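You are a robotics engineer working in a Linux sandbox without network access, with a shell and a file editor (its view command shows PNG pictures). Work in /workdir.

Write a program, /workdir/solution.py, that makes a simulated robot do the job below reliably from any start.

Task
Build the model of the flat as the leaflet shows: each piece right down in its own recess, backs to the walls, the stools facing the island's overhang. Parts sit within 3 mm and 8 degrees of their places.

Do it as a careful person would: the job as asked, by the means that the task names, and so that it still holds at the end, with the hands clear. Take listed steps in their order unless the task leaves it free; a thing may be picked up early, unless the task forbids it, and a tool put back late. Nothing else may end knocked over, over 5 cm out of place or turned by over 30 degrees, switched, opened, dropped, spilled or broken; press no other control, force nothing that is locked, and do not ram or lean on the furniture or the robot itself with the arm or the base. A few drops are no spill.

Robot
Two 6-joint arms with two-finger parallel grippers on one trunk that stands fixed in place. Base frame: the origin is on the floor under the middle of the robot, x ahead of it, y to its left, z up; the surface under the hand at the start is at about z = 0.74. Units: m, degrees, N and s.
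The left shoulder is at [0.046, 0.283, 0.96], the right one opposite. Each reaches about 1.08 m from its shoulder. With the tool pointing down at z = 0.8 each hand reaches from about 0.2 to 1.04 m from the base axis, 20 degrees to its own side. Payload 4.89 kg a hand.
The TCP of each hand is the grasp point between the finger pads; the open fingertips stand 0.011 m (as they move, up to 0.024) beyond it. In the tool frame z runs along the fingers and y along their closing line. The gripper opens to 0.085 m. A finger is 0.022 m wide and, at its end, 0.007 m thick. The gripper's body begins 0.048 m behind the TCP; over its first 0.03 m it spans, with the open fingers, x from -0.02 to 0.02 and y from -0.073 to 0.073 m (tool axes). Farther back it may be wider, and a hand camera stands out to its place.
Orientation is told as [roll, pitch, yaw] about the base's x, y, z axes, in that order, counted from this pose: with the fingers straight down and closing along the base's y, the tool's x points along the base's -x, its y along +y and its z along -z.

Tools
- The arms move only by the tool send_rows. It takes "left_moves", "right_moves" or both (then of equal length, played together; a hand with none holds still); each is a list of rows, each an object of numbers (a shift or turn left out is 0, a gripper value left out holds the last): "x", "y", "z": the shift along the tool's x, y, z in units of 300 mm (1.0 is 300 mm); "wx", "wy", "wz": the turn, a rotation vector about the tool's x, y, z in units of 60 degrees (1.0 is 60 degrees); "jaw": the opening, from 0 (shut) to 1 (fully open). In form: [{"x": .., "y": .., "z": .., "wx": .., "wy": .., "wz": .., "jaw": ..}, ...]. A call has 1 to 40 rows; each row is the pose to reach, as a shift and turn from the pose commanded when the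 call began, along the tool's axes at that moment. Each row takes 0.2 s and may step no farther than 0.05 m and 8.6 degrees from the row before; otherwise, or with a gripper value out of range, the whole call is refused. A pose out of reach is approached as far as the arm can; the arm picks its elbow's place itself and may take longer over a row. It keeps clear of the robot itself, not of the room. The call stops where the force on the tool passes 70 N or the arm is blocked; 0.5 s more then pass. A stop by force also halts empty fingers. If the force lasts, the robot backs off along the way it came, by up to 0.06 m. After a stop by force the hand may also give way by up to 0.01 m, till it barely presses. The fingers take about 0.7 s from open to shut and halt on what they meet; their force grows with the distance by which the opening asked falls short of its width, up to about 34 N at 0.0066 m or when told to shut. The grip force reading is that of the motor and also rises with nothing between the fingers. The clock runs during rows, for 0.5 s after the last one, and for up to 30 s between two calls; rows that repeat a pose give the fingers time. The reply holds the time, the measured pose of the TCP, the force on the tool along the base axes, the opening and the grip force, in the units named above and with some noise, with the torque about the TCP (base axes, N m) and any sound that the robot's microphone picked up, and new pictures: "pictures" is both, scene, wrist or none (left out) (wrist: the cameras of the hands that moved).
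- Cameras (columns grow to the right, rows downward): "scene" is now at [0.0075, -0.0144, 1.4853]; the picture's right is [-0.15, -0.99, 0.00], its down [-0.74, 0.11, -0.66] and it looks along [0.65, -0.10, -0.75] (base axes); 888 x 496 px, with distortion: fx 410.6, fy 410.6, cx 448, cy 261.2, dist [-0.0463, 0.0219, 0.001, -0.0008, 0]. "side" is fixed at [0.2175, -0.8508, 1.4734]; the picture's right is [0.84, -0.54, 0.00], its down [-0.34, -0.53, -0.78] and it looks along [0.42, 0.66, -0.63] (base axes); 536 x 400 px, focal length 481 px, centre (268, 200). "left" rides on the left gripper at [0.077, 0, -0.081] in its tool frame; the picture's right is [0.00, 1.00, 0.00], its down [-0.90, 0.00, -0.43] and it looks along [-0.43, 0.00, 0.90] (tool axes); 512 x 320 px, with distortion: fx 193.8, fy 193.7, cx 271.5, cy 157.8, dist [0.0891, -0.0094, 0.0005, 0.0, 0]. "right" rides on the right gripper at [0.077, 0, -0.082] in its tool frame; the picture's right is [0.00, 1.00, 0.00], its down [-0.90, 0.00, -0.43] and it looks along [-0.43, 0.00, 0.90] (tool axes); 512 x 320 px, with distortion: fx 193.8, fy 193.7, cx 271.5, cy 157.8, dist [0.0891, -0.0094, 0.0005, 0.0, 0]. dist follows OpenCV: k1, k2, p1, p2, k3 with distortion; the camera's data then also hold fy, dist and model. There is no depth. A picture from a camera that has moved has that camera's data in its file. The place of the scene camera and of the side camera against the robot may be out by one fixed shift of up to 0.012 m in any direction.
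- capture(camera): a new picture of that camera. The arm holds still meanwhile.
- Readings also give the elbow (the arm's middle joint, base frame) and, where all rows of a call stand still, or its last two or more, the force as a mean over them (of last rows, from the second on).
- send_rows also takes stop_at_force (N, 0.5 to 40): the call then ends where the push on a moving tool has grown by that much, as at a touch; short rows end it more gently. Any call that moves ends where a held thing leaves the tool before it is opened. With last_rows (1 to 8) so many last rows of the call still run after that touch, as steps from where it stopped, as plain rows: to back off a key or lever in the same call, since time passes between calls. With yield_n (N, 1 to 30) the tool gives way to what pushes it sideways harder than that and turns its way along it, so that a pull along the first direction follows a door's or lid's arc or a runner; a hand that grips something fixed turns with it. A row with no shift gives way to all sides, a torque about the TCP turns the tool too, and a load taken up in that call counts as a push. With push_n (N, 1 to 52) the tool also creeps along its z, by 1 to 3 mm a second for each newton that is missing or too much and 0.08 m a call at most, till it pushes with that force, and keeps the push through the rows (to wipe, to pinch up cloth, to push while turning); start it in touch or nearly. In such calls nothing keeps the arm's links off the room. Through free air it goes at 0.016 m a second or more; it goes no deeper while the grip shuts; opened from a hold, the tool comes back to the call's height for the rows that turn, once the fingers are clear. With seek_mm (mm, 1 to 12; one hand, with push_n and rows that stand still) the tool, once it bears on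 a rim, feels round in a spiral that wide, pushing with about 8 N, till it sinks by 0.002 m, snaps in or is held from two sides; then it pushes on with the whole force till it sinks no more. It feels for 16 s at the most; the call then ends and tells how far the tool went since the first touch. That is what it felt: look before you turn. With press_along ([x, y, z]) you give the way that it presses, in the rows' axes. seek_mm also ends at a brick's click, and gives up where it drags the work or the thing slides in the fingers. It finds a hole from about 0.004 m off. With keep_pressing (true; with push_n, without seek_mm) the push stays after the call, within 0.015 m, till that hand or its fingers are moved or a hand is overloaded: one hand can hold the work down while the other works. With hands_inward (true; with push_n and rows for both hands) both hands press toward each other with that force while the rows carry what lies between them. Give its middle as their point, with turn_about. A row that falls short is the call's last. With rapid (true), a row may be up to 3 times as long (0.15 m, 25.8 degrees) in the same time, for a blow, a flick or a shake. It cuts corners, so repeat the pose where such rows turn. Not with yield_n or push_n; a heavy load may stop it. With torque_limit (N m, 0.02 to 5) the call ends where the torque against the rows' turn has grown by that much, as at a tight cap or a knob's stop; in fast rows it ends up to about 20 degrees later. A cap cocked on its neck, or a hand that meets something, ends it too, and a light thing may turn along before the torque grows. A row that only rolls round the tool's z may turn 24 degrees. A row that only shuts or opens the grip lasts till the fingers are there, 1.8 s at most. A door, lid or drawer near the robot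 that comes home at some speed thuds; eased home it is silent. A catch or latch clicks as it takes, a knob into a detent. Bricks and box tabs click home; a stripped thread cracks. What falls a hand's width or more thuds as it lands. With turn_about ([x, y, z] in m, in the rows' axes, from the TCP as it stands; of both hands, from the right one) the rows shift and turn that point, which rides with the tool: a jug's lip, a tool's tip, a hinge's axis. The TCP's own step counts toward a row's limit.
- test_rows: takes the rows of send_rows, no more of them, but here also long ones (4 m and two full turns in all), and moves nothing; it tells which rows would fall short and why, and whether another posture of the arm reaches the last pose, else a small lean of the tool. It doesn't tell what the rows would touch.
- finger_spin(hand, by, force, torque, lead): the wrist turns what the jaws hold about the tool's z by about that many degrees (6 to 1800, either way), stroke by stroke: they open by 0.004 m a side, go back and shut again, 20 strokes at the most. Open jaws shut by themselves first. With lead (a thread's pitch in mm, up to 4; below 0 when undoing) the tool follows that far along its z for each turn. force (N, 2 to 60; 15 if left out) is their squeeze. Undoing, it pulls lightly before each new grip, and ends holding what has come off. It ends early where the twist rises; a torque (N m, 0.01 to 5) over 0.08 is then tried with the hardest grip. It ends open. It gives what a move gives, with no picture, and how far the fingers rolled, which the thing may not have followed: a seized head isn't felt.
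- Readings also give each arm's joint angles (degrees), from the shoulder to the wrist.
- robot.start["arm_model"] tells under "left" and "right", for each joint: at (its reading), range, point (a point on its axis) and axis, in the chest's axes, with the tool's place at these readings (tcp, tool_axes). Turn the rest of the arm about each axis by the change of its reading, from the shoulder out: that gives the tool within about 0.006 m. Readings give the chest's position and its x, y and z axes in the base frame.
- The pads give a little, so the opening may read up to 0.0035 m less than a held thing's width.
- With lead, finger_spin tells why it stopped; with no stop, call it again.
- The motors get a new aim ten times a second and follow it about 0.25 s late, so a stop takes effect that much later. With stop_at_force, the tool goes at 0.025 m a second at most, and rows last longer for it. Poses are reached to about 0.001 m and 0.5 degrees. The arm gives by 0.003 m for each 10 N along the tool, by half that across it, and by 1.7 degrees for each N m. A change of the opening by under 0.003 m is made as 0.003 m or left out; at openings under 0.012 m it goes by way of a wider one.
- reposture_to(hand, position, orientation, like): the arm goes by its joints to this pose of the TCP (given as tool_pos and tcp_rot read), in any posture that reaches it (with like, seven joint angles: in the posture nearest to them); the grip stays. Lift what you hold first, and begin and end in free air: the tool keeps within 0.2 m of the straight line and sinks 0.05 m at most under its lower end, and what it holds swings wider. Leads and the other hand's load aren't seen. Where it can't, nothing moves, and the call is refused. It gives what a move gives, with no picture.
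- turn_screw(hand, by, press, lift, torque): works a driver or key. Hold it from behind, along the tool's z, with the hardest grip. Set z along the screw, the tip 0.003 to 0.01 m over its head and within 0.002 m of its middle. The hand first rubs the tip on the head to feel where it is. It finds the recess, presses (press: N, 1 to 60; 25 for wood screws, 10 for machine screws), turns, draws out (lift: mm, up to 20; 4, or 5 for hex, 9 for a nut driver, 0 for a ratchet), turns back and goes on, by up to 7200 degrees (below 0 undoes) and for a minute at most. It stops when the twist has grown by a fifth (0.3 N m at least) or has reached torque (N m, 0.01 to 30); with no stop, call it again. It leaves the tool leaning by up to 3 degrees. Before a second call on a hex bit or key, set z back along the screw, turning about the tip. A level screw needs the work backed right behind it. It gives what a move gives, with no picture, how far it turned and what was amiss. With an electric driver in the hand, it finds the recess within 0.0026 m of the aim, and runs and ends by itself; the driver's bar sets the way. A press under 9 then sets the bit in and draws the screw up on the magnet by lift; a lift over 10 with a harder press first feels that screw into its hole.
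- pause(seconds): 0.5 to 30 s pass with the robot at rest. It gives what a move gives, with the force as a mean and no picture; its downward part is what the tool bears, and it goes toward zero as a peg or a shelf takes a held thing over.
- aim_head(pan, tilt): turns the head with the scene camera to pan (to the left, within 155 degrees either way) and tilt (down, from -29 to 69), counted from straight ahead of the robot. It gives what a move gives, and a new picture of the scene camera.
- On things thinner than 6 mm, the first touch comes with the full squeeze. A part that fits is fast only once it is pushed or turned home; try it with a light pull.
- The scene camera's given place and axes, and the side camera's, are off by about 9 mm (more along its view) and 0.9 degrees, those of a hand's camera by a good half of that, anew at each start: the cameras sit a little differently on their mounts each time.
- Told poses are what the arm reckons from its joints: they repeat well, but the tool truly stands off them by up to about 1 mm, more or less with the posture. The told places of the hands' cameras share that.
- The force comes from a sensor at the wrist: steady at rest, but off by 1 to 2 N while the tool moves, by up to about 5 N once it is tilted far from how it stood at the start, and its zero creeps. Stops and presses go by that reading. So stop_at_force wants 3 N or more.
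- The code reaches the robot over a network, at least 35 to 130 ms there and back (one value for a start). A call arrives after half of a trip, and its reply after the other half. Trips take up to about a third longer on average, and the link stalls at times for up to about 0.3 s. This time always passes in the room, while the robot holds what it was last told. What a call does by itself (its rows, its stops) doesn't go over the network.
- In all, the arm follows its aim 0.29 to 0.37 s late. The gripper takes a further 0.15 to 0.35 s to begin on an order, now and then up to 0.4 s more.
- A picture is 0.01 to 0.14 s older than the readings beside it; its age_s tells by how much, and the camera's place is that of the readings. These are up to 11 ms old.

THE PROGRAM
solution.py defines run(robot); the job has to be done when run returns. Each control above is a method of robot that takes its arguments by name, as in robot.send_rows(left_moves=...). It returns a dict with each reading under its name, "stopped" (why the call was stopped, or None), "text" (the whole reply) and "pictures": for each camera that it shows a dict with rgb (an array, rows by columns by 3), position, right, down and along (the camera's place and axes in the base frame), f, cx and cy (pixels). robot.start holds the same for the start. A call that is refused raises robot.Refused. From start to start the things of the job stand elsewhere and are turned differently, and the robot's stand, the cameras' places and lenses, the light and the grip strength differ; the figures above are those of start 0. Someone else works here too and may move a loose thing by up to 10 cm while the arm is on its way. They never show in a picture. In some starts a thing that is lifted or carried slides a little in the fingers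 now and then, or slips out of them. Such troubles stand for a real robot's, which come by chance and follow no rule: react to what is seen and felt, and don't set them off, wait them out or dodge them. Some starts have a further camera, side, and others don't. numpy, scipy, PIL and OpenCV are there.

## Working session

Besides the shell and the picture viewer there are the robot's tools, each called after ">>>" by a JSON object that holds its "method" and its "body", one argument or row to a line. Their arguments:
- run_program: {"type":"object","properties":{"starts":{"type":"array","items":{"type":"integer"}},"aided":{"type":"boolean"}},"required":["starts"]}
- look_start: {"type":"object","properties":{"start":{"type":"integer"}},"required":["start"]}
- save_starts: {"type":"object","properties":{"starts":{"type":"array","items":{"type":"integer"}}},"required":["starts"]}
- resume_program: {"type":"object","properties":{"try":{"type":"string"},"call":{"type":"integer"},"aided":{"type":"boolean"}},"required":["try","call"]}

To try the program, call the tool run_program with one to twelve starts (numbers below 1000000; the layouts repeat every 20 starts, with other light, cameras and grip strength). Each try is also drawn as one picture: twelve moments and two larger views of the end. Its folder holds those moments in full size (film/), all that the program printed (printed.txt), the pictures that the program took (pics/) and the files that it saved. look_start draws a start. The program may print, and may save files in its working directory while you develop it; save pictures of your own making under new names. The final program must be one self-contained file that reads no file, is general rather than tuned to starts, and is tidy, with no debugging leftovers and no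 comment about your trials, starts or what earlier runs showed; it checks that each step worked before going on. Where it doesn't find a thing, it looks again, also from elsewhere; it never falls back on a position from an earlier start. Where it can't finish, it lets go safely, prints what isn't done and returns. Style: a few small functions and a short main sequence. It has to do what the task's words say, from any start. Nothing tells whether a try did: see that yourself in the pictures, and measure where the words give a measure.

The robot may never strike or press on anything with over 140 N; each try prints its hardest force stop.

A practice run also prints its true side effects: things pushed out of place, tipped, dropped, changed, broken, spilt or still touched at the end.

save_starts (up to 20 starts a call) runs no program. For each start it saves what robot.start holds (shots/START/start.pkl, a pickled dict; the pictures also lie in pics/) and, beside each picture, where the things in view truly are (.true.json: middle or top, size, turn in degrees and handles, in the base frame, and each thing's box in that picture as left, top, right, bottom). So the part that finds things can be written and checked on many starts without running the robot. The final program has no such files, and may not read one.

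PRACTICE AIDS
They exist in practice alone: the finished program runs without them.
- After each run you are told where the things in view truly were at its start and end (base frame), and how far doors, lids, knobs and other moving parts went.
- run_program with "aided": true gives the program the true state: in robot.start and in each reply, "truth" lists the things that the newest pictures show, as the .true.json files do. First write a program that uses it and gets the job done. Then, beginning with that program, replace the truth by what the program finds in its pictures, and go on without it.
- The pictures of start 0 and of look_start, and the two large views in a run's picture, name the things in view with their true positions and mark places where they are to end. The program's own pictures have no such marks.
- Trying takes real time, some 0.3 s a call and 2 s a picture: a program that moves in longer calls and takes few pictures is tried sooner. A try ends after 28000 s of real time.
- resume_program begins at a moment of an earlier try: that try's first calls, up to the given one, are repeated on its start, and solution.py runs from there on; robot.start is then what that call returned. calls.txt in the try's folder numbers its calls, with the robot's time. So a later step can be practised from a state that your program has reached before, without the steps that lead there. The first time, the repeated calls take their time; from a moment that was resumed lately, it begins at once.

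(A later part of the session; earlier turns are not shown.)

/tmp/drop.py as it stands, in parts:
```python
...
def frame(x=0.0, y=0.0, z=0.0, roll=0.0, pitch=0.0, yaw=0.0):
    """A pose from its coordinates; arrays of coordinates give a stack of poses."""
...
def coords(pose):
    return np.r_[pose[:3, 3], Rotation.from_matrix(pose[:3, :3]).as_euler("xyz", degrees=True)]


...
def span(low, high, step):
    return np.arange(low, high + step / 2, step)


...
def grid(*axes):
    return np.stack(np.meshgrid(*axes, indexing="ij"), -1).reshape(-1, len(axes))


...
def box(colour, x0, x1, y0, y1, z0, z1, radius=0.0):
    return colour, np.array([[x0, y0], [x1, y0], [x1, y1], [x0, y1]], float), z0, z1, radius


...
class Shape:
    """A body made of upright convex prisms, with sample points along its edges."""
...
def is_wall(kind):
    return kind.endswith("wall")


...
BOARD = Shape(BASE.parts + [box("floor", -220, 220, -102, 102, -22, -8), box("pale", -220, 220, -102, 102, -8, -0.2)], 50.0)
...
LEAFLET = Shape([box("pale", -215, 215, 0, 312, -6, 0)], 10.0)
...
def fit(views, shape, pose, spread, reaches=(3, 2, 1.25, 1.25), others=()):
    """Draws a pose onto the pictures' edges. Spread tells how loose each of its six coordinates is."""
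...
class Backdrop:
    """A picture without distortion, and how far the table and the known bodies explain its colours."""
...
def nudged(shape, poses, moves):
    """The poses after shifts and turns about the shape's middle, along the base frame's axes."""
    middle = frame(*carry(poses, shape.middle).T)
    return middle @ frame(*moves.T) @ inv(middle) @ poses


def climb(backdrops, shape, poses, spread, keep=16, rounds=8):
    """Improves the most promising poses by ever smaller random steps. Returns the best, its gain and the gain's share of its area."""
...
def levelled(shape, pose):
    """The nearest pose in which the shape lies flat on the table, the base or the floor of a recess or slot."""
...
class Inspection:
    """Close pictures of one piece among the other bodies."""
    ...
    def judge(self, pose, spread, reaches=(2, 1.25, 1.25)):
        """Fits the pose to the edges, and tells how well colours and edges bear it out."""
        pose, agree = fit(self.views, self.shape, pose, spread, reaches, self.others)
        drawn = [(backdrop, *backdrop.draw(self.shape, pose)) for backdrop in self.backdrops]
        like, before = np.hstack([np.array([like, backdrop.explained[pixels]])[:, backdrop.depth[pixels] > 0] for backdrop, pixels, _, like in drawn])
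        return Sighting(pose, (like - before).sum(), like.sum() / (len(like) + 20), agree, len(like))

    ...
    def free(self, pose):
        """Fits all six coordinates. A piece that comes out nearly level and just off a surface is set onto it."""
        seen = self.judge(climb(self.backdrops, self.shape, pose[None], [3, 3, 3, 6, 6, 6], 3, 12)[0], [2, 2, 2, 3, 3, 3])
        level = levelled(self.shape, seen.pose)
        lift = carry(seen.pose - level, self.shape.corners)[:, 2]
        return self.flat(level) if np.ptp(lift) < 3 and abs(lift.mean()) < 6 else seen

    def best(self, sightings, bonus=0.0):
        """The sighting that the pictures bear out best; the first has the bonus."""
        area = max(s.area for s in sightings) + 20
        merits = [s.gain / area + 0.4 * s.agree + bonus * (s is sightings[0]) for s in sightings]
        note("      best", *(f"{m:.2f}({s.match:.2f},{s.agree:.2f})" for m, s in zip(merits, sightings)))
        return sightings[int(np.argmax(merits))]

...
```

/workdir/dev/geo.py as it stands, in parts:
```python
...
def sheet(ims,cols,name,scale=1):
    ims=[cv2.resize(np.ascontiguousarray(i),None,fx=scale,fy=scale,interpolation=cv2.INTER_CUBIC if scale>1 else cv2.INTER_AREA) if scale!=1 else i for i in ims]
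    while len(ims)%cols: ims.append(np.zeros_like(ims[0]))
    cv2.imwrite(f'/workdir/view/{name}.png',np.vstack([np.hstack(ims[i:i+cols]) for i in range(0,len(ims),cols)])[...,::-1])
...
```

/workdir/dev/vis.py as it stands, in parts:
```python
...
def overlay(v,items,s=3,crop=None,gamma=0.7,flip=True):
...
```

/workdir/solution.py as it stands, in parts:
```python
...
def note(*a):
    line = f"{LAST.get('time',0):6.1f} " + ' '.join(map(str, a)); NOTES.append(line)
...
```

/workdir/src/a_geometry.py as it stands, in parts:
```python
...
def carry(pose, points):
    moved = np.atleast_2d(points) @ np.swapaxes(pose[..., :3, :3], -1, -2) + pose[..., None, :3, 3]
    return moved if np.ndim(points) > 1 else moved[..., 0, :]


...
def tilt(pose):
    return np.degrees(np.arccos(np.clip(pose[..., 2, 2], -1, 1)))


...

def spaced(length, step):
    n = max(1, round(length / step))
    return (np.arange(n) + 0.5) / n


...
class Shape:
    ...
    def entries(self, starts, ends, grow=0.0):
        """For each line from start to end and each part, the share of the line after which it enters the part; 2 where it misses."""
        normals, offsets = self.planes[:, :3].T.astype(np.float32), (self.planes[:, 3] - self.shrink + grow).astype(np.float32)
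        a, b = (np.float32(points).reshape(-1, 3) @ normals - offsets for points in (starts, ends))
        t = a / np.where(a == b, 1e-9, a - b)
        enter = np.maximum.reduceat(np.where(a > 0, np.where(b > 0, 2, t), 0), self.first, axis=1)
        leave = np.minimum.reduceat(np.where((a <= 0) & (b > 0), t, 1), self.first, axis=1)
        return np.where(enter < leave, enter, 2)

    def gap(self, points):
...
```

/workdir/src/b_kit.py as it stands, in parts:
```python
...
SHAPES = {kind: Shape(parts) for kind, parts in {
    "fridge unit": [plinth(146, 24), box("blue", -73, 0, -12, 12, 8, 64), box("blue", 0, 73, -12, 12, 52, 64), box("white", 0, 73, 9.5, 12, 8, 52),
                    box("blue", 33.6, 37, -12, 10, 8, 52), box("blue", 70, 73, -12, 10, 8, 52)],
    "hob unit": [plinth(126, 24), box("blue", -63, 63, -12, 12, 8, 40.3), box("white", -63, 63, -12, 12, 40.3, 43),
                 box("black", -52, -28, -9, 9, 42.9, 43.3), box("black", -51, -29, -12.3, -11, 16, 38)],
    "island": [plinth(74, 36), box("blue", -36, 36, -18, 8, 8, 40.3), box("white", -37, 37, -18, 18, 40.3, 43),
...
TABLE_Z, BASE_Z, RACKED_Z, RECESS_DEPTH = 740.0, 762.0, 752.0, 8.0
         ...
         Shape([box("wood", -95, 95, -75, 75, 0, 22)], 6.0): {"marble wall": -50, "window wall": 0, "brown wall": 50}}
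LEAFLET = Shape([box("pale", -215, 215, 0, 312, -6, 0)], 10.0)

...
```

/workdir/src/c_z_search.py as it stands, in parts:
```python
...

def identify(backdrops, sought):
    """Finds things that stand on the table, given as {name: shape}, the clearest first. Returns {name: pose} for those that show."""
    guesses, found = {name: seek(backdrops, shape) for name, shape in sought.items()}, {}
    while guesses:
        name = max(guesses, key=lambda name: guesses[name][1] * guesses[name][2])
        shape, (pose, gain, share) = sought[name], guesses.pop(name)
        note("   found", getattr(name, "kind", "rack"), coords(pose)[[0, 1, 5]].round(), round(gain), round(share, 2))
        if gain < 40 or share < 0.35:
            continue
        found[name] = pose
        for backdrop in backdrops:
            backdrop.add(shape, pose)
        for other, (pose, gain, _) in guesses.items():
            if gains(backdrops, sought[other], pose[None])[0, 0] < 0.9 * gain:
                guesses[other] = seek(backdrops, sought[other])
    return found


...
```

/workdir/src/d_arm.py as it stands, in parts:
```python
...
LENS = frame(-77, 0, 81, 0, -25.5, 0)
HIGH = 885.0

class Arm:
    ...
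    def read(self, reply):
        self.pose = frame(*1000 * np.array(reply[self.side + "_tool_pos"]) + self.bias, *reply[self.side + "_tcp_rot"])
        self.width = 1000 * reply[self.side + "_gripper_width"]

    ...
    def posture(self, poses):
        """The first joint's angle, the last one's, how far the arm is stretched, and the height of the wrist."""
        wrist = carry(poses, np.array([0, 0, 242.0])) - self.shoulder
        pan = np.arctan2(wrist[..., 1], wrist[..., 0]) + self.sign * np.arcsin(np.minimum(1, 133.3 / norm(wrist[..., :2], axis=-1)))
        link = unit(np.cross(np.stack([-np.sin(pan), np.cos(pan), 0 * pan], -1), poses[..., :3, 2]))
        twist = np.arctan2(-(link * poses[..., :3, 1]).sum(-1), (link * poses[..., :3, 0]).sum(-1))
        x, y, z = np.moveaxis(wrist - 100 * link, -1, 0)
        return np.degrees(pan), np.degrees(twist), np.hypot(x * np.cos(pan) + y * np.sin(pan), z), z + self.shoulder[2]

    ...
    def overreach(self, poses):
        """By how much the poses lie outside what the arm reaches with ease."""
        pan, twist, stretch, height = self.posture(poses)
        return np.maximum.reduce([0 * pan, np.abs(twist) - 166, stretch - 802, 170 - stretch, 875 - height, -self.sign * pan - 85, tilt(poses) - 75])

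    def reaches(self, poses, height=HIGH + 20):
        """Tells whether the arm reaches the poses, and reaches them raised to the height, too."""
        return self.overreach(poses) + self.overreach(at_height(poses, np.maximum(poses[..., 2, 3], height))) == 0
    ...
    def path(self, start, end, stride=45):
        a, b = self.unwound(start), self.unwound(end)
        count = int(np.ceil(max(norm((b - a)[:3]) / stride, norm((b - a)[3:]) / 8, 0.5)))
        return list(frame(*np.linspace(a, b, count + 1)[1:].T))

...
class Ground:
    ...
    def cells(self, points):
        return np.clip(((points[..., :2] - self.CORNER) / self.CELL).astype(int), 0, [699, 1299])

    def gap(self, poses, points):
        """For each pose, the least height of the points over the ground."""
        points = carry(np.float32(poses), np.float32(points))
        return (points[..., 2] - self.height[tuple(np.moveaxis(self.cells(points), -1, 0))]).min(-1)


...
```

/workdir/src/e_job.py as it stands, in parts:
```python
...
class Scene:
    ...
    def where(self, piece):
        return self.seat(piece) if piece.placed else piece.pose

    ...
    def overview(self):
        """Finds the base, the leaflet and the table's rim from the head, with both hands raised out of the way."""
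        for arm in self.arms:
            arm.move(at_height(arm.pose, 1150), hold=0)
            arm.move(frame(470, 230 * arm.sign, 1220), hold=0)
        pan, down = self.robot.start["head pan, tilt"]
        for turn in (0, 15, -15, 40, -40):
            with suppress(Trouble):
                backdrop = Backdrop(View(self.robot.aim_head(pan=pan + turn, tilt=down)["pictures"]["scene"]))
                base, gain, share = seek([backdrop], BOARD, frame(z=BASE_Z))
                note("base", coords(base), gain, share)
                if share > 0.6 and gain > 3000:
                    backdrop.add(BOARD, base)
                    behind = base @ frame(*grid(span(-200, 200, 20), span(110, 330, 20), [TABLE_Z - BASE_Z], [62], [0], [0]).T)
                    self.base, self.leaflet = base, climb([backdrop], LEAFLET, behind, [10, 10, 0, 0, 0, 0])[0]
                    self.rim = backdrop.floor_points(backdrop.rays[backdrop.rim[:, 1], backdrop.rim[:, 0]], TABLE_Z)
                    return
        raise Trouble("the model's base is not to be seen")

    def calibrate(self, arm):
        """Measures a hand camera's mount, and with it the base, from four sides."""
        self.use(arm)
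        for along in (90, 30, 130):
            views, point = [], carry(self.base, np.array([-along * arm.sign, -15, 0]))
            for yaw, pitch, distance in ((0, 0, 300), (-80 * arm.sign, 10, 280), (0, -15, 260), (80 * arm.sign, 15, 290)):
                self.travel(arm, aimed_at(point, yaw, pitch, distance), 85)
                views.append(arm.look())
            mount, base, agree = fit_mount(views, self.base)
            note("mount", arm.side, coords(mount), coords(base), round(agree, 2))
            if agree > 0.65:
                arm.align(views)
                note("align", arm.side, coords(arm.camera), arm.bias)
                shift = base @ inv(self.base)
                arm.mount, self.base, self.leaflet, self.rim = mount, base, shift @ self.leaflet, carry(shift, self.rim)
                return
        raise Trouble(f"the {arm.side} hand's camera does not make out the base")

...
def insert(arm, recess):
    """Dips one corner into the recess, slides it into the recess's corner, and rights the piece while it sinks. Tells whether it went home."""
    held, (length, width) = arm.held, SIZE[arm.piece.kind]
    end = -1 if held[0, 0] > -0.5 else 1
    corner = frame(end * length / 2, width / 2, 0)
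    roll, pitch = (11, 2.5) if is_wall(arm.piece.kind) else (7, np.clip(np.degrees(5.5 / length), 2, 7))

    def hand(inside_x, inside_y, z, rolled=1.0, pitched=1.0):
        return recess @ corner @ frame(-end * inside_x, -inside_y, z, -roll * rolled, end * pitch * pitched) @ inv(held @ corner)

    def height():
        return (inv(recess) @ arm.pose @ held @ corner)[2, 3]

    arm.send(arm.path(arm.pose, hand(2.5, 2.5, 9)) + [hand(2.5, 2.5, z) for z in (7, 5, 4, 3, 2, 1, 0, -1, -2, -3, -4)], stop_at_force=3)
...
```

View /workdir/view/a.png

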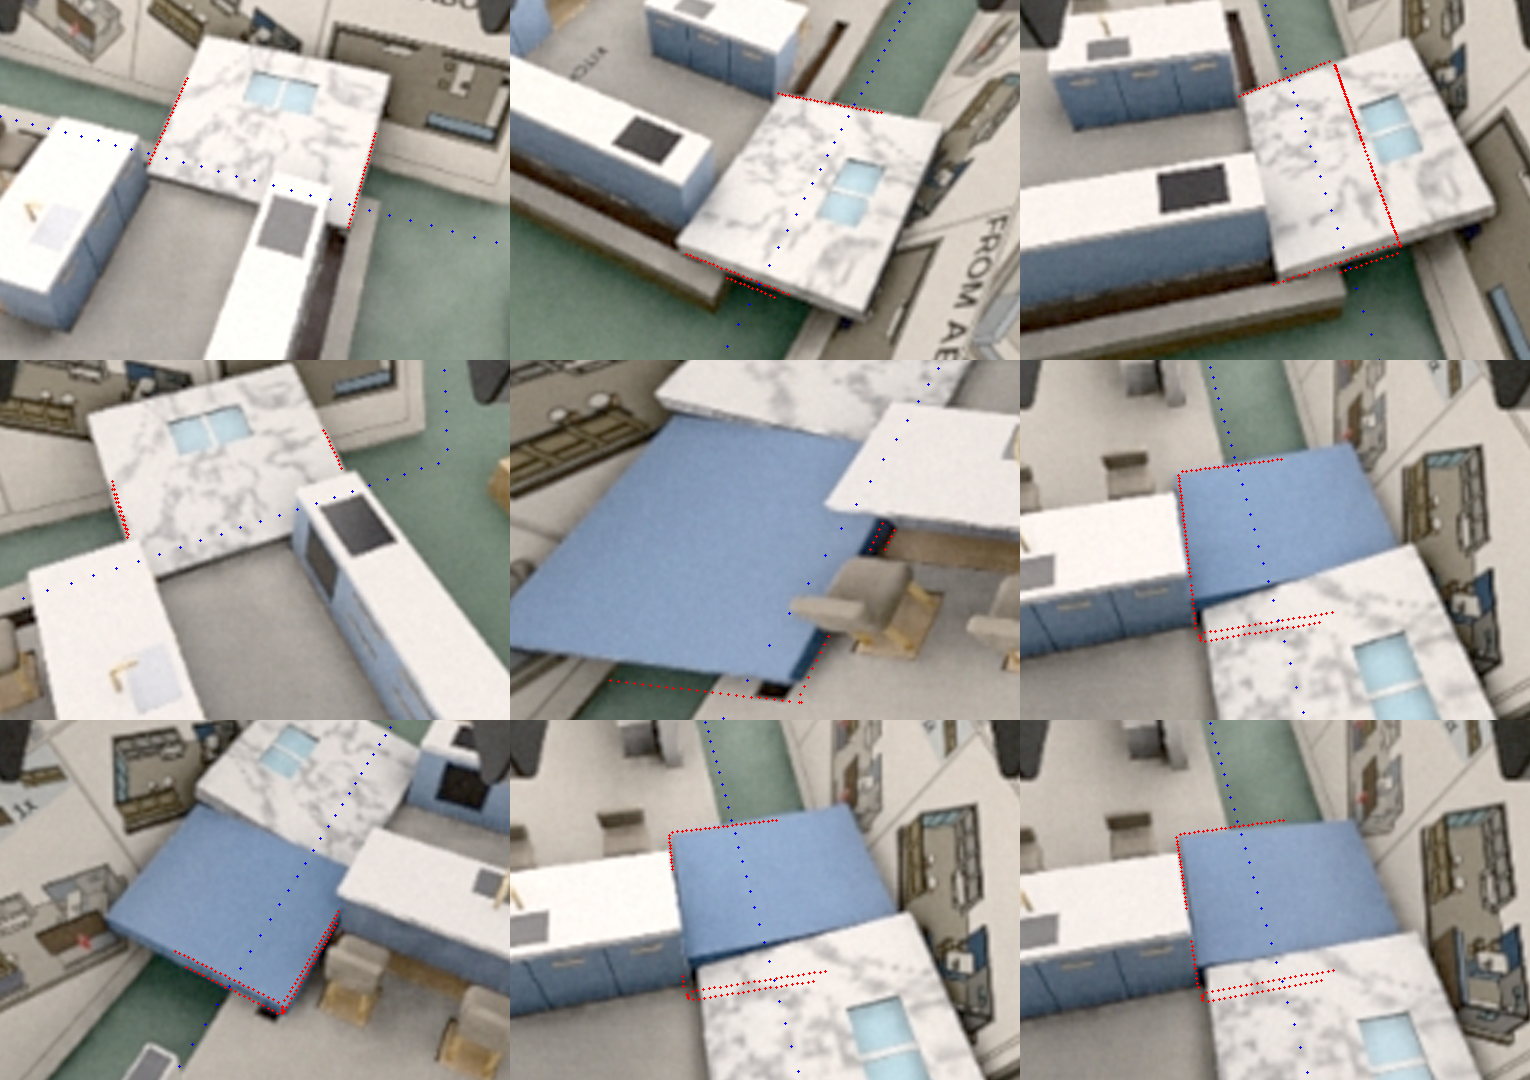

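```bash
cd /workdir; timeout 550 dev/go <<'E'
ims=[]
for run in ('016_start6','016_start0','016_start2','016_start7','016_start10','016_start11','015_start1','015_start4'):
    L,view,E,B=load(run)
    old=[p for s,p in E[0]['others'] if s is LEAFLET][0]; base=B['right']
    views=[view(i) for i in range(1,9)]
    t=time.time()
    bds=[Backdrop(v,[(BOARD,base)]) for v in views]
    p,g,sh=climb(bds,LEAFLET,frame(0,0,0)@old@frame(*grid(span(-40,40,10),[0],[0],[0],[0],[0]).T) if 0 else nudged(LEAFLET,old,grid(span(-60,60,10),span(-60,60,10),[0],[0],[0],[-5,0,5])),[5,5,0,0,0,2])
    q,a=fit(views,LEAFLET,p,[5,5,5,3,0.3,2],(6,4,3,2,1.25,1.25),[(BOARD,base)])
    print(run,coords(inv(base)@old),coords(inv(base)@p),round(sh,2),coords(inv(base)@q),round(a,2),coords(q),round(time.time()-t,1))
    if run in('016_start6',):
        ims=[overlay(v,[(LEAFLET,old,[],(0,0,255)),(LEAFLET,q,[],(255,0,0))],1,gamma=0.8) for v in views]
        ims=[cv2.resize(overlay(v,[(LEAFLET,old,[],(0,0,255)),(LEAFLET,q,[],(255,0,0))],3,gamma=0.8),None,fx=0.45,fy=0.45,interpolation=cv2.INTER_AREA) for v in views[:6]]
        geo.sheet(ims,2,'a')
E
```

```text
016_start6 [ 67.1 112.5 -22.   62.    0.    0. ] [ 70.1 143.3 -22.   62.    0.   -4.3] 0.82 [ 74.6 148.2 -18.5  56.4   0.7  -4. ] 0.54 [ 823.1 -167.2  742.1   56.4    0.7  -91.7] 2.3
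016_start0 [ 10.9 194.3 -22.   62.    0.    0. ] [ 19.6 188.  -22.   62.    0.    3.3] 0.83 [ 24.2 192.6 -16.5  59.9   0.2   3.1] 0.86 [ 858.2 -166.   745.    59.9    0.2  -84.3] 2.3
016_start2 [ 12.2 181.8 -22.   62.    0.    0. ] [  8.8 170.1 -22.   62.    0.   -5.4] 0.82 [  6.2 175.  -17.3  60.    0.2  -5.8] 0.68 [ 818.  -144.   744.4   60.     0.2  -91.9] 2.1
016_start7 [ -9.  144.3 -22.   62.    0.    0. ] [ -9.  134.  -22.   62.    0.    3.8] 0.82 [-10.4 148.  -32.7  59.2   0.5   3.8] 0.68 [ 678.5 -137.7  729.1   59.2    0.5  -87.2] 2.4
016_start10 [-19.3 176.8 -22.   62.    0.    0. ] [-23.9 167.1 -22.   62.    0.   -6.4] 0.82 [-28.8 172.6 -15.9  59.3   0.3  -6.7] 0.78 [ 839.4 -139.1  745.2   59.3    0.3 -100.1] 2.6
016_start11 [ 19.7 198.  -22.   62.    0.    0. ] [ 29.5 202.5 -22.   62.   -0.    0.7] 0.81 [ 33.1 205.8 -15.7  60.7   0.5   0.2] 0.72 [ 828.  -328.6  745.6   60.7    0.5  -90.5] 2.3
015_start1 [-18.7  95.7 -21.9  62.   -0.   -0. ] [-18.4 118.2 -21.9  62.   -0.    1.8] 0.83 [-15.8 122.4 -29.8  61.5  -2.1   2.8] 0.49 [803.9 -89.1 732.1  61.5  -2.1 -87.9] 2.4
015_start4 [ 17.4 161.3 -22.   62.    0.    0. ] [ -0.9 150.3 -22.   62.    0.   -3.4] 0.83 [ -2.9 155.5 -17.8  57.7  -0.1  -3.3] 0.84 [ 834.5 -240.4  745.2   57.7   -0.1  -92.6] 2.2
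```

View /workdir/view/a.png

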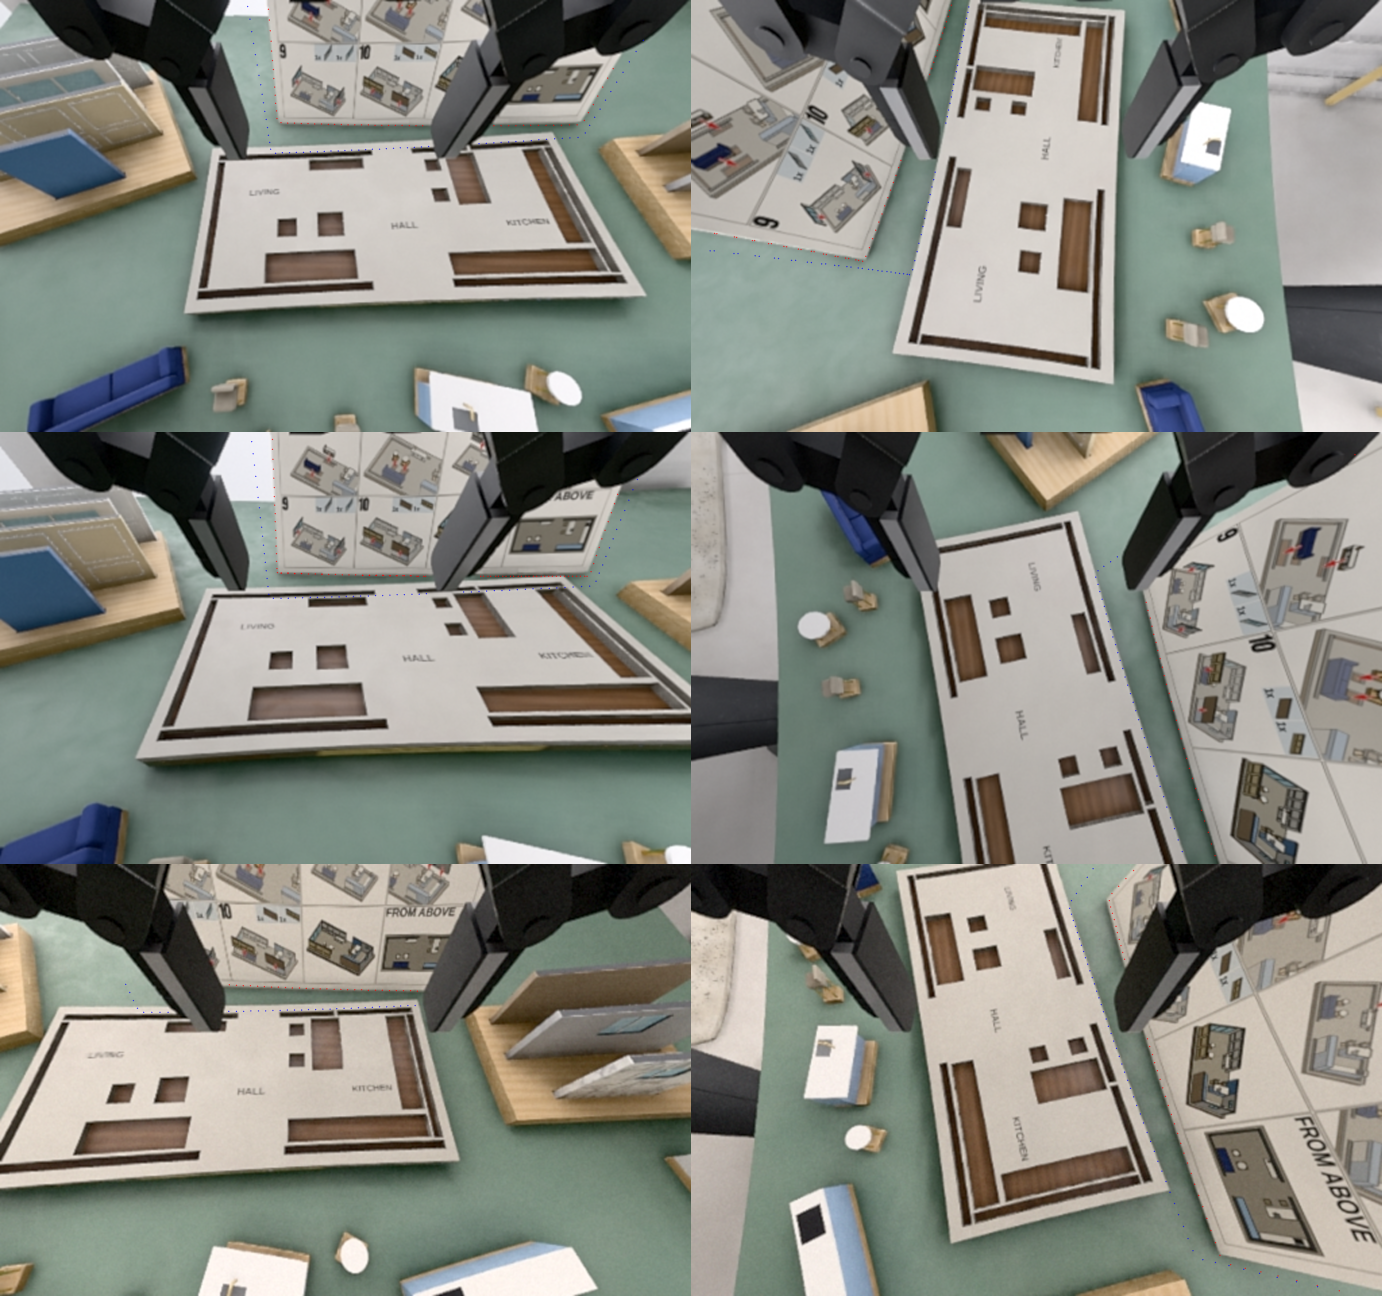

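```bash
cd /workdir; timeout 550 dev/go <<'E'
data=[]
for run in ('016_start6','016_start0','016_start2','016_start7','016_start10','016_start11','015_start1','015_start4'):
    L,view,E,B=load(run)
    old=[p for s,p in E[0]['others'] if s is LEAFLET][0]; base=B['right']
    views=[view(i) for i in range(1,9)]
    bds=[Backdrop(v,[(BOARD,base)]) for v in views]
    c=coords(old); c[3]=60; c[2]=744
    p,g,sh=climb(bds,LEAFLET,nudged(LEAFLET,frame(*c),grid(span(-60,60,10),span(-60,60,10),[0],[0],[0],[-5,0,5])),[5,5,0,0,0,2])
    data.append((views,base,p))
for half in (208,210,212,214,216):
  for th in (4,6):
    S=Shape([box('pale',-half,half,0,312,-th,0)],10.0); out=[]
    for views,base,p in data:
        q,a=fit(views,S,p,[5,1,5,0.3,0.3,2],(5,3,2,1.25,1.25),[(BOARD,base)]); out.append((a,*coords(q)[[2,3,4]],norm((q-p)[:3,3])))
    print(half,th,np.round(np.array(out)[:,0]*100),np.mean(out,0)[1:],np.std(out,0)[1:])
E
```

```text
208 4 [61. 94. 68. 78. 69. 56. 43. 87.] [745.4  60.    0.2   7.4] [1.7 0.1 0.4 1.7]
208 6 [62. 95. 68. 78. 69. 57. 43. 87.] [745.4  60.    0.2   7.4] [1.7 0.1 0.4 1.7]
210 4 [62. 89. 72. 77. 77. 70. 38. 98.] [744.   60.    0.1   7.8] [1.3 0.1 0.2 2.2]
210 6 [62. 89. 72. 77. 77. 69. 38. 98.] [744.   60.    0.1   7.8] [1.3 0.1 0.2 2.2]
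212 4 [56. 85. 68. 65. 72. 63. 57. 84.] [741.9  59.9   0.   10.5] [2.5 0.1 0.3 1.6]
212 6 [56. 85. 68. 65. 72. 62. 57. 84.] [741.9  59.9   0.   10.5] [2.5 0.1 0.3 1.6]
214 4 [53. 84. 64. 63. 70. 58. 35. 87.] [743.2  60.    0.1   9.7] [1.9 0.  0.3 2.4]
214 6 [54. 84. 64. 63. 70. 59. 35. 87.] [743.2  60.    0.1   9.7] [1.9 0.  0.3 2.4]
216 4 [53. 85. 65. 66. 62. 57. 39. 88.] [743.9  60.    0.2  10.2] [1.1 0.  0.4 1.2]
216 6 [53. 85. 65. 66. 62. 58. 39. 88.] [743.9  60.    0.2  10.2] [1.2 0.  0.4 1.2]
```

```bash
cd /workdir; for r in runs/01[3456]*; do [ -f $r/notes.txt ] && echo $r lifts $(grep -c " shut " $r/notes.txt) $(grep -E "slipped|left the tool" $r/notes.txt | sed -E 's/ +/ /g' | cut -c1-60 | tr '\n' '|'); done
```

```text
runs/015_start1 lifts 46 1339.6 stop stopped in row 13 (right hand): the held thing l|1339.6 TROUBLE blue wall: it slipped out of the fingers|1521.9 stop stopped in row 5 (left hand): the held thing lef|1521.9 TROUBLE balcony wall: it slipped out of the fingers|1942.4 stop stopped in row 4 (right hand): the held thing le|1942.4 TROUBLE brown wall: it slipped out of the fingers|
runs/015_start4 lifts 24 824.0 stop stopped in row 38 (left hand): the held thing le|
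runs/016_start0 lifts 28
runs/016_start10 lifts 42 1796.1 stop stopped in row 1 (right hand): the held thing le|
runs/016_start11 lifts 35
runs/016_start2 lifts 68
runs/016_start6 lifts 49
runs/016_start7 lifts 50
```

```bash
cd /workdir; for r in runs/01[34]*; do echo $r $(ls $r | tr '\n' ' ') ; grep -iE "slip|left the tool|lost|troub" $r/printed.txt | cut -c1-110 | head -4; done; dev/nt 015_start4 800 850 | cut -c1-120; dev/nt 016_start10 1780 1800 | cut -c1-200
```

```text
runs/013_start0 calls.txt film film.png log.pkl pics printed.txt solution.py
    raise Trouble("it does not go into its recess")
<run_path>.Trouble: it does not go into its recess
runs/013_start5 calls.txt film film.png log.pkl pics printed.txt solution.py
    raise Trouble(f"the {self.side} arm fell short")
<run_path>.Trouble: the left arm fell short
runs/014_start1 calls.txt film film.png log.pkl mounts.pkl pics printed.txt solution.py
 114.1       stop stopped in row 3 (right hand): the held thing left the tool; the commanded pose is now the m
 114.1 TROUBLE island the right arm was stopped: stopped in row 3 (right hand): the held thing left the tool; 
 170.7       stop stopped in row 8 (right hand): the held thing left the tool; the commanded pose is now the m
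 170.7 TROUBLE stool the right arm was stopped: stopped in row 8 (right hand): the held thing left the tool; t
runs/014_start2 calls.txt film film.png log.pkl mounts.pkl pics printed.txt solution.py
 242.6 TROUBLE stool it does not go into its recess
    raise Trouble("it does not go into its recess")
<run_path>.Trouble: it does not go into its recess
runs/014_start4 calls.txt film film.png log.pkl mounts.pkl pics printed.txt solution.py
 456.7       stop stopped in row 13 (right hand): the held thing left the tool; the commanded pose is now the 
 456.7 TROUBLE blue wall the right arm was stopped: stopped in row 13 (right hand): the held thing left the to
runs/014_start5 calls.txt film film.png log.pkl mounts.pkl pics printed.txt solution.py
runs/014_start6 calls.txt film film.png log.pkl mounts.pkl pics printed.txt solution.py
 229.7       stop stopped in row 3 (right hand): the held thing left the tool; the commanded pose is now the m
 229.7 TROUBLE sofa the right arm was stopped: stopped in row 3 (right hand): the held thing left the tool; th
 424.0 TROUBLE blue wall the right arm fell short
runs/014_start7 calls.txt film film.png log.pkl mounts.pkl pics printed.txt solution.py
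 139.0 TROUBLE hob unit it does not go into its recess
    raise Trouble("it does not go into its recess")
<run_path>.Trouble: it does not go into its recess
runs/014_start8 calls.txt film film.png log.pkl mounts.pkl pics printed.txt solution.py
 243.5 TROUBLE stool it does not go into its recess
    raise Trouble("it does not go into its recess")
<run_path>.Trouble: it does not go into its recess
runs/014_start9 calls.txt film film.png log.pkl mounts.pkl pics printed.txt solution.py
 101.7 TROUBLE fridge unit it does not go into its recess
    raise Trouble("it does not go into its recess")
<run_path>.Trouble: it does not go into its recess
p124  801.9 held [ 0.1 0. -0.5 -0. 0.5 -0.1] 1.17
p124  801.9 base [ 680.2 -243.4 -89.7] 0.83
p124  806.1 stop stopped in row 13 (left hand): force [0.7, 0.1, 1.3]
p124  806.1 touch -2.3
p124  811.9 down -8.9
p124  813.5 TROUBLE panelled wall: it does not go into its recess
p124  824.0 stop stopped in row 38 (left hand): the held thing left the tool; the commanded pose is now the measured one
p126  837.4 locate panelled wall [426. -6.4 746.1 -89.6 -0.2 -86.5] m0.99 a0.99 g0.94
p126  837.4 truth [0. 0. 2.5] yaw 0 tilt 90 90
p126  837.4 seat [127.3 348.7 13.4]
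p128  845.2 locate panelled wall [426.3 -6.5 744. -90. -0. -86.4] m1.00 a0.99 g0.95
p128  845.2 truth [ 0.3 -0. 0.1] yaw 0 tilt 90 90
p128  845.2 seat [324.9 348.5 15. ]
p128  845.2 turn panelled wall right 2.54 hand [466.2 -3.1 756.8 0. -35.3 -86.4] to [463.6 -31.7 839.9 0. 54.7 -11.2] 80
p216 1796.1 stop stopped in row 1 (right hand): the held thing left the tool; the commanded pose is now the measured one [-1.4, 0.7, 2.9]
p216 1796.1 shut 0.0 [ 0.8 0. 10.2]
p216 1799.8 TROUBLE window wall: the fingers did not shut on it
```

```bash
cd /workdir; cp -r src src_v16; python - <<'E'
import re
def sub(path, old, new, count=1):
    s=open(path).read(); assert old in s,(path,old); open(path,'w').write(s.replace(old,new,count))
sub('src/a_geometry.py','''def spaced(length, step):''','''def in_parts(function, items, size):
    """Applies the function to so many items at a time, which keeps the arrays small."""
    return np.concatenate([function(part) for part in np.array_split(items, 1 + len(items) // size)])


def spaced(length, step):''')
sub('src/a_geometry.py','''        a, b = (np.float32(points).reshape(-1, 3) @ normals - offsets for points in (starts, ends))
        t = a / np.where(a == b, 1e-9, a - b)
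        enter = np.maximum.reduceat(np.where(a > 0, np.where(b > 0, 2, t), 0), self.first, axis=1)
        leave = np.minimum.reduceat(np.where((a <= 0) & (b > 0), t, 1), self.first, axis=1)
        return np.where(enter < leave, enter, 2)
''','''
        def shares(lines):
            a, b = lines[:, :3] @ normals - offsets, lines[:, 3:] @ normals - offsets
            t = a / np.where(a == b, 1e-9, a - b)
            enter = np.maximum.reduceat(np.where(a > 0, np.where(b > 0, 2, t), 0), self.first, axis=1)
            leave = np.minimum.reduceat(np.where((a <= 0) & (b > 0), t, 1), self.first, axis=1)
            return np.where(enter < leave, enter, 2)

        return in_parts(shares, np.float32(np.concatenate(np.broadcast_arrays(starts, ends), -1)).reshape(-1, 6), 2000)
''')
sub('src/b_kit.py','LEAFLET = Shape([box("pale", -215, 215, 0, 312, -6, 0)], 10.0)','LEAFLET = Shape([box("pale", -210, 210, 0, 300, -4, 0)], 6.0)')
sub('src/d_arm.py','''        points = carry(np.float32(poses), np.float32(points))
        return (points[..., 2] - self.height[tuple(np.moveaxis(self.cells(points), -1, 0))]).min(-1)
''','''        def gaps(poses):
            at = carry(poses, np.float32(points))
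            return (at[..., 2] - self.height[tuple(np.moveaxis(self.cells(at), -1, 0))]).min(-1)

        return in_parts(gaps, np.float32(poses).reshape(-1, 4, 4), 100).reshape(poses.shape[:-2])
''')
sub('src/d_arm.py','''        pan, twist, stretch, height = self.posture(poses)
        return np.maximum.reduce([0 * pan, np.abs(twist) - 166, stretch - 802, 170 - stretch, 875 - height, -self.sign * pan - 85, tilt(poses) - 75])
''','''        pan, twist, stretch, height = self.posture(poses)
        x, y, _ = np.moveaxis(carry(poses, WRIST), -1, 0)
        near_body = 260 + 0.4 * np.maximum(0, -self.sign * y) - x
        return np.maximum.reduce([0 * pan, np.abs(twist) - 166, stretch - 802, 170 - stretch, 875 - height, near_body, tilt(poses) - 75])
''')
sub('src/d_arm.py','wrist = carry(poses, np.array([0, 0, 242.0])) - self.shoulder','wrist = carry(poses, WRIST) - self.shoulder')
sub('src/d_arm.py','HIGH = 885.0','WRIST = np.array([0, 0, 242.0])\nHIGH = 885.0')
sub('src/e_job.py','[TABLE_Z - BASE_Z], [62], [0], [0])','[TABLE_Z + 4 - BASE_Z], [60], [0], [0])')
sub('src/e_job.py','''                shift = base @ inv(self.base)
                arm.mount, self.base, self.leaflet, self.rim = mount, base, shift @ self.leaflet, carry(shift, self.rim)
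                return
''','''                arm.mount, self.base, self.rim = mount, base, carry(base @ inv(self.base), self.rim)
                self.leaflet = fit_leaflet(views, self.leaflet, [(BOARD, base)])
                note("leaflet", coords(inv(base) @ self.leaflet))
                return
''')
sub('src/c_z_search.py','''def identify(''','''def fit_leaflet(views, pose, others):
    guesses = nudged(LEAFLET, pose, grid(span(-60, 60, 10), span(-60, 60, 10), [0], [0], [0], [-5, 0, 5]))
    pose = climb([Backdrop(view, others) for view in views], LEAFLET, guesses, [5, 5, 0, 0, 0, 2])[0]
    return fit(views, LEAFLET, pose, [5, 1, 5, 0.2, 0.2, 2], (5, 3, 2, 1.25), others)[0]


def identify(''')
sub('src/e_job.py','roll, pitch = (11, 2.5) if','roll, pitch = (11, 1.6) if')
E
./build.sh; cat > dev/ev.py <<'E'
from ld import *
import solution
_LF={}
def events(runs):
    for run in runs:
        L,view,E,B=load(run)
        f=f'/workdir/runs/{run}/leaflet.pkl'
        if not os.path.exists(f):
            c=coords([p for s,p in E[0]['others'] if s is LEAFLET][0]); c[3]=60; c[2]=744
            pickle.dump(fit_leaflet([view(i) for i in range(1,9)],frame(*c),[(BOARD,B['right'])]),open(f,'wb'))
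        lf=pickle.load(open(f,'rb'))
        for e in E:
            e['others']=[(s,lf if s is LEAFLET else p) for s,p in e['others']]; e['run']=run
            yield e,view
def err(e,pose):
    t=e['truth']; d=carry(pose,SHAPES[e['kind']].middle)-np.array(t['centre'])*1000
    return d, abs(tilt(pose)-t.get('tilt',0))
RUNS=['015_start1','015_start4','016_start0','016_start2','016_start6','016_start7','016_start10','016_start11']
E
timeout 550 dev/go <<'E'
from ev import *
n=0
for e,view in events(RUNS):
    if 'truth' not in e: continue
    d,dt=err(e,e['pose']); t=e['truth']; ex=norm(carry(e['expected'],SHAPES[e['kind']].middle)-np.array(t['centre'])*1000)
    n+=1
    if (norm(d)>4 or 3<dt<170) and ex<60: print(e['run'][4:],e['pics'][1],e['kind'],d.round(),'tilt',round(tilt(e['pose'])),t.get('tilt',0),'z',t['centre'][2],'exp',round(ex))
print(n)
E
```

```text
start1 129 blue wall [ 1. -0.  5.] tilt 1 0 z 0.78 exp 15
start1 167 blue wall [2. 0. 4.] tilt 1 0 z 0.78 exp 11
start1 191 blue wall [ 1. -0.  1.] tilt 110 73 z 0.756 exp 1
start4 54 stool [ 2. -0.  6.] tilt 1 0 z 0.776 exp 2
start2 81 stool [ 0. -2. -1.] tilt 76 73 z 0.77 exp 14
start2 103 sofa [ 1. -1.  3.] tilt 11 0 z 0.758 exp 16
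start2 127 small table [-0. -2.  0.] tilt 24 27 z 0.771 exp 4
start2 205 window wall [ 4. -0.  0.] tilt 9 19 z 0.791 exp 2
start6 111 tv unit [ 2. -2.  3.] tilt 3 0 z 0.761 exp 44
start6 167 marble wall [-26.  -0. -11.] tilt 74 75 z 0.775 exp 39
start6 169 marble wall [-34.  -2. -12.] tilt 72 75 z 0.775 exp 28
start6 171 marble wall [-33.  -1. -12.] tilt 74 75 z 0.775 exp 36
start6 173 marble wall [-37.   7. -14.] tilt 77 75 z 0.775 exp 35
start6 175 marble wall [-372.  267.   -6.] tilt 54 75 z 0.775 exp 40
start6 311 blue wall [-33.   3.  21.] tilt 0 87 z 0.771 exp 41
start6 341 blue wall [-6. -7. -5.] tilt 90 87 z 0.771 exp 9
start6 343 blue wall [-8. -6. -4.] tilt 90 87 z 0.77 exp 9
start6 345 blue wall [-7. -5.  1.] tilt 90 93 z 0.765 exp 9
start6 347 blue wall [-8. -2. -6.] tilt 87 98 z 0.764 exp 9
start6 349 blue wall [-7. -4. -6.] tilt 90 98 z 0.764 exp 10
start6 351 blue wall [-8. -3. -6.] tilt 90 98 z 0.764 exp 10
start6 353 blue wall [-7. -1. -6.] tilt 90 98 z 0.764 exp 10
start6 355 blue wall [-7.  2. -6.] tilt 90 98 z 0.764 exp 9
start6 357 blue wall [-6. -0. -5.] tilt 88 98 z 0.764 exp 9
start6 359 blue wall [-8. -2. -5.] tilt 90 99 z 0.763 exp 8
start6 361 blue wall [-7. -1. -5.] tilt 90 99 z 0.763 exp 10
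start6 437 cream wall [ 6. -2.  0.] tilt 0 8 z 0.802 exp 27
start6 439 cream wall [ 6. -1.  0.] tilt 0 8 z 0.802 exp 6
start6 445 cream wall [-3. -2. -2.] tilt 0 0 z 0.794 exp 2
start10 176 panelled wall [ 2. -1.  4.] tilt 180 178 z 0.798 exp 5
start10 216 window wall [-2.  4.  2.] tilt 90 90 z 0.764 exp 3
start10 228 balcony wall [5. 1. 5.] tilt 14 22 z 0.791 exp 14
start10 230 balcony wall [-5. -1. -1.] tilt 12 19 z 0.791 exp 6
start11 220 cream wall [  8. -20.   6.] tilt 20 19 z 0.791 exp 13
start11 222 cream wall [  1. -19.   5.] tilt 15 19 z 0.791 exp 23
451
```

```bash
cd /workdir; cat > /tmp/w1.py <<'E'
from ev import *
import sys
def cands(I,pose):
    sh=I.shape
    turns = grid([0], [0], [0], [0], [0], range(0, 360, 180))
    flat = I.best([I.flat(t) for t in nudged(sh, levelled(sh, pose), turns)], 0.02)
    out={'flat':flat,'ff':I.free(flat.pose),'fp':I.free(pose)}
    for r in (-19,-12,-6,0,6,12,19):
        out[f'h{r}']=I.judge(pose@frame(z=9,roll=r)@frame(z=-9),[2,1.5,1,3,1,1.5],(4,2.5,1.5,1.25))
    return out
res=[]
for e,view in events(RUNS[int(sys.argv[1])::2]):
    if 'truth' not in e or not is_wall(e['kind']): continue
    t=e['truth']; sh=SHAPES[e['kind']]; ex=norm(carry(e['expected'],sh.middle)-np.array(t['centre'])*1000)
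    if ex>45: continue
    I=Inspection([view(i) for i in e['pics']],sh,e['others']); t0=time.time()
    C=cands(I,e['expected'])
    res.append((e['run'],e['pics'][1],e['kind'],t,{k:(s.pose,s.gain,s.match,s.agree,s.area) for k,s in C.items()},time.time()-t0))
pickle.dump(res,open(f'/tmp/w1_{sys.argv[1]}.pkl','wb'))
E
export OMP_NUM_THREADS=1 OPENBLAS_NUM_THREADS=1; (timeout 550 dev/go 0 < /tmp/w1.py & timeout 550 dev/go 1 < /tmp/w1.py; wait); cat > /tmp/w2.py <<'E'
from ev import *
res=sum([pickle.load(open(f'/tmp/w1_{i}.pkl','rb')) for i in (0,1)],[])
print(len(res),np.mean([r[-1] for r in res]))
for run,pic,kind,t,C,_ in res:
    sh=SHAPES[kind]; area=max(c[4] for c in C.values())+20
    def E(k):
        p=C[k][0]; d=carry(p,sh.middle)-np.array(t['centre'])*1000; tl=tilt(p); tt=t.get('tilt',0)
        return norm(d)+0.7*min(abs(tl-tt),abs(180-tl-tt))
    M={k:c[1]/area+0.4*c[3]+0.08*(k=='flat') for k,c in C.items()}
    b=max(M,key=M.get); o=min(C,key=E)
    if E(b)>3.5: print(run[4:],pic,kind[:6],t.get('tilt',0),'pick',b,'%.1f g%.2f a%.2f'%(E(b),C[b][1]/area,C[b][3]),'| best',o,'%.1f g%.2f a%.2f'%(E(o),C[o][1]/area,C[o][3]))
E
dev/go < /tmp/w2.py
```

```text
204 0.8589934414508296
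start1 191 blue w 73 pick h19 3.8 g0.90 a0.98 | best h6 1.8 g0.89 a0.98
start6 159 panell 0 pick flat 3.5 g0.30 a0.75 | best ff 2.7 g0.35 a0.73
start6 167 marble 75 pick h-12 78.1 g0.12 a0.61 | best fp 67.0 g0.14 a0.42
start6 169 marble 75 pick h0 30.5 g0.32 a0.78 | best fp 27.5 g0.34 a0.65
start6 171 marble 75 pick h0 36.5 g0.31 a0.70 | best fp 25.2 g0.32 a0.41
start6 173 marble 75 pick h6 36.1 g0.31 a0.84 | best ff 22.1 g0.36 a0.42
start6 175 marble 75 pick ff 31.1 g0.41 a0.60 | best ff 31.1 g0.41 a0.60
start6 311 blue w 87 pick ff 70.8 g0.40 a0.28 | best ff 70.8 g0.40 a0.28
start6 341 blue w 87 pick flat 10.5 g0.57 a0.50 | best h-6 8.7 g0.59 a0.44
start6 343 blue w 87 pick flat 9.8 g0.43 a0.48 | best flat 9.8 g0.43 a0.48
start6 345 blue w 93 pick flat 10.6 g0.40 a0.46 | best h0 8.7 g0.40 a0.52
start6 347 blue w 98 pick flat 13.6 g0.40 a0.49 | best ff 10.0 g0.42 a0.48
start6 349 blue w 98 pick flat 17.3 g0.48 a0.40 | best h6 7.5 g0.51 a0.40
start6 351 blue w 98 pick flat 15.5 g0.47 a0.38 | best ff 8.0 g0.50 a0.31
start6 353 blue w 98 pick flat 15.4 g0.26 a0.36 | best h6 9.2 g0.26 a0.51
start6 355 blue w 98 pick flat 15.3 g0.36 a0.45 | best h12 6.3 g0.31 a0.53
start6 357 blue w 98 pick flat 15.0 g0.46 a0.45 | best h6 8.1 g0.49 a0.44
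start6 359 blue w 99 pick ff 12.0 g0.51 a0.54 | best h6 5.6 g0.51 a0.46
start6 361 blue w 99 pick flat 15.9 g0.42 a0.32 | best h12 9.4 g0.36 a0.41
start6 389 balcon 68 pick ff 40.2 g0.32 a0.50 | best fp 39.3 g0.25 a0.51
start6 437 cream  8 pick flat 12.0 g0.54 a0.66 | best fp 10.4 g0.45 a0.43
start6 439 cream  8 pick flat 11.9 g0.70 a0.59 | best h12 4.0 g0.57 a0.39
start6 445 cream  0 pick flat 4.0 g0.60 a0.88 | best flat 4.0 g0.60 a0.88
start7 173 blue w 90 pick fp 54.7 g0.28 a0.31 | best fp 54.7 g0.28 a0.31
start7 313 cream  0 pick ff 5.3 g0.44 a0.70 | best ff 5.3 g0.44 a0.70
start11 220 cream  19 pick h19 4.0 g0.24 a0.92 | best h19 4.0 g0.24 a0.92
start11 222 cream  19 pick fp 21.7 g0.34 a0.70 | best ff 6.8 g0.36 a0.59
start11 230 cream  3 pick fp 4.2 g0.63 a0.93 | best ff 4.2 g0.63 a0.93
```

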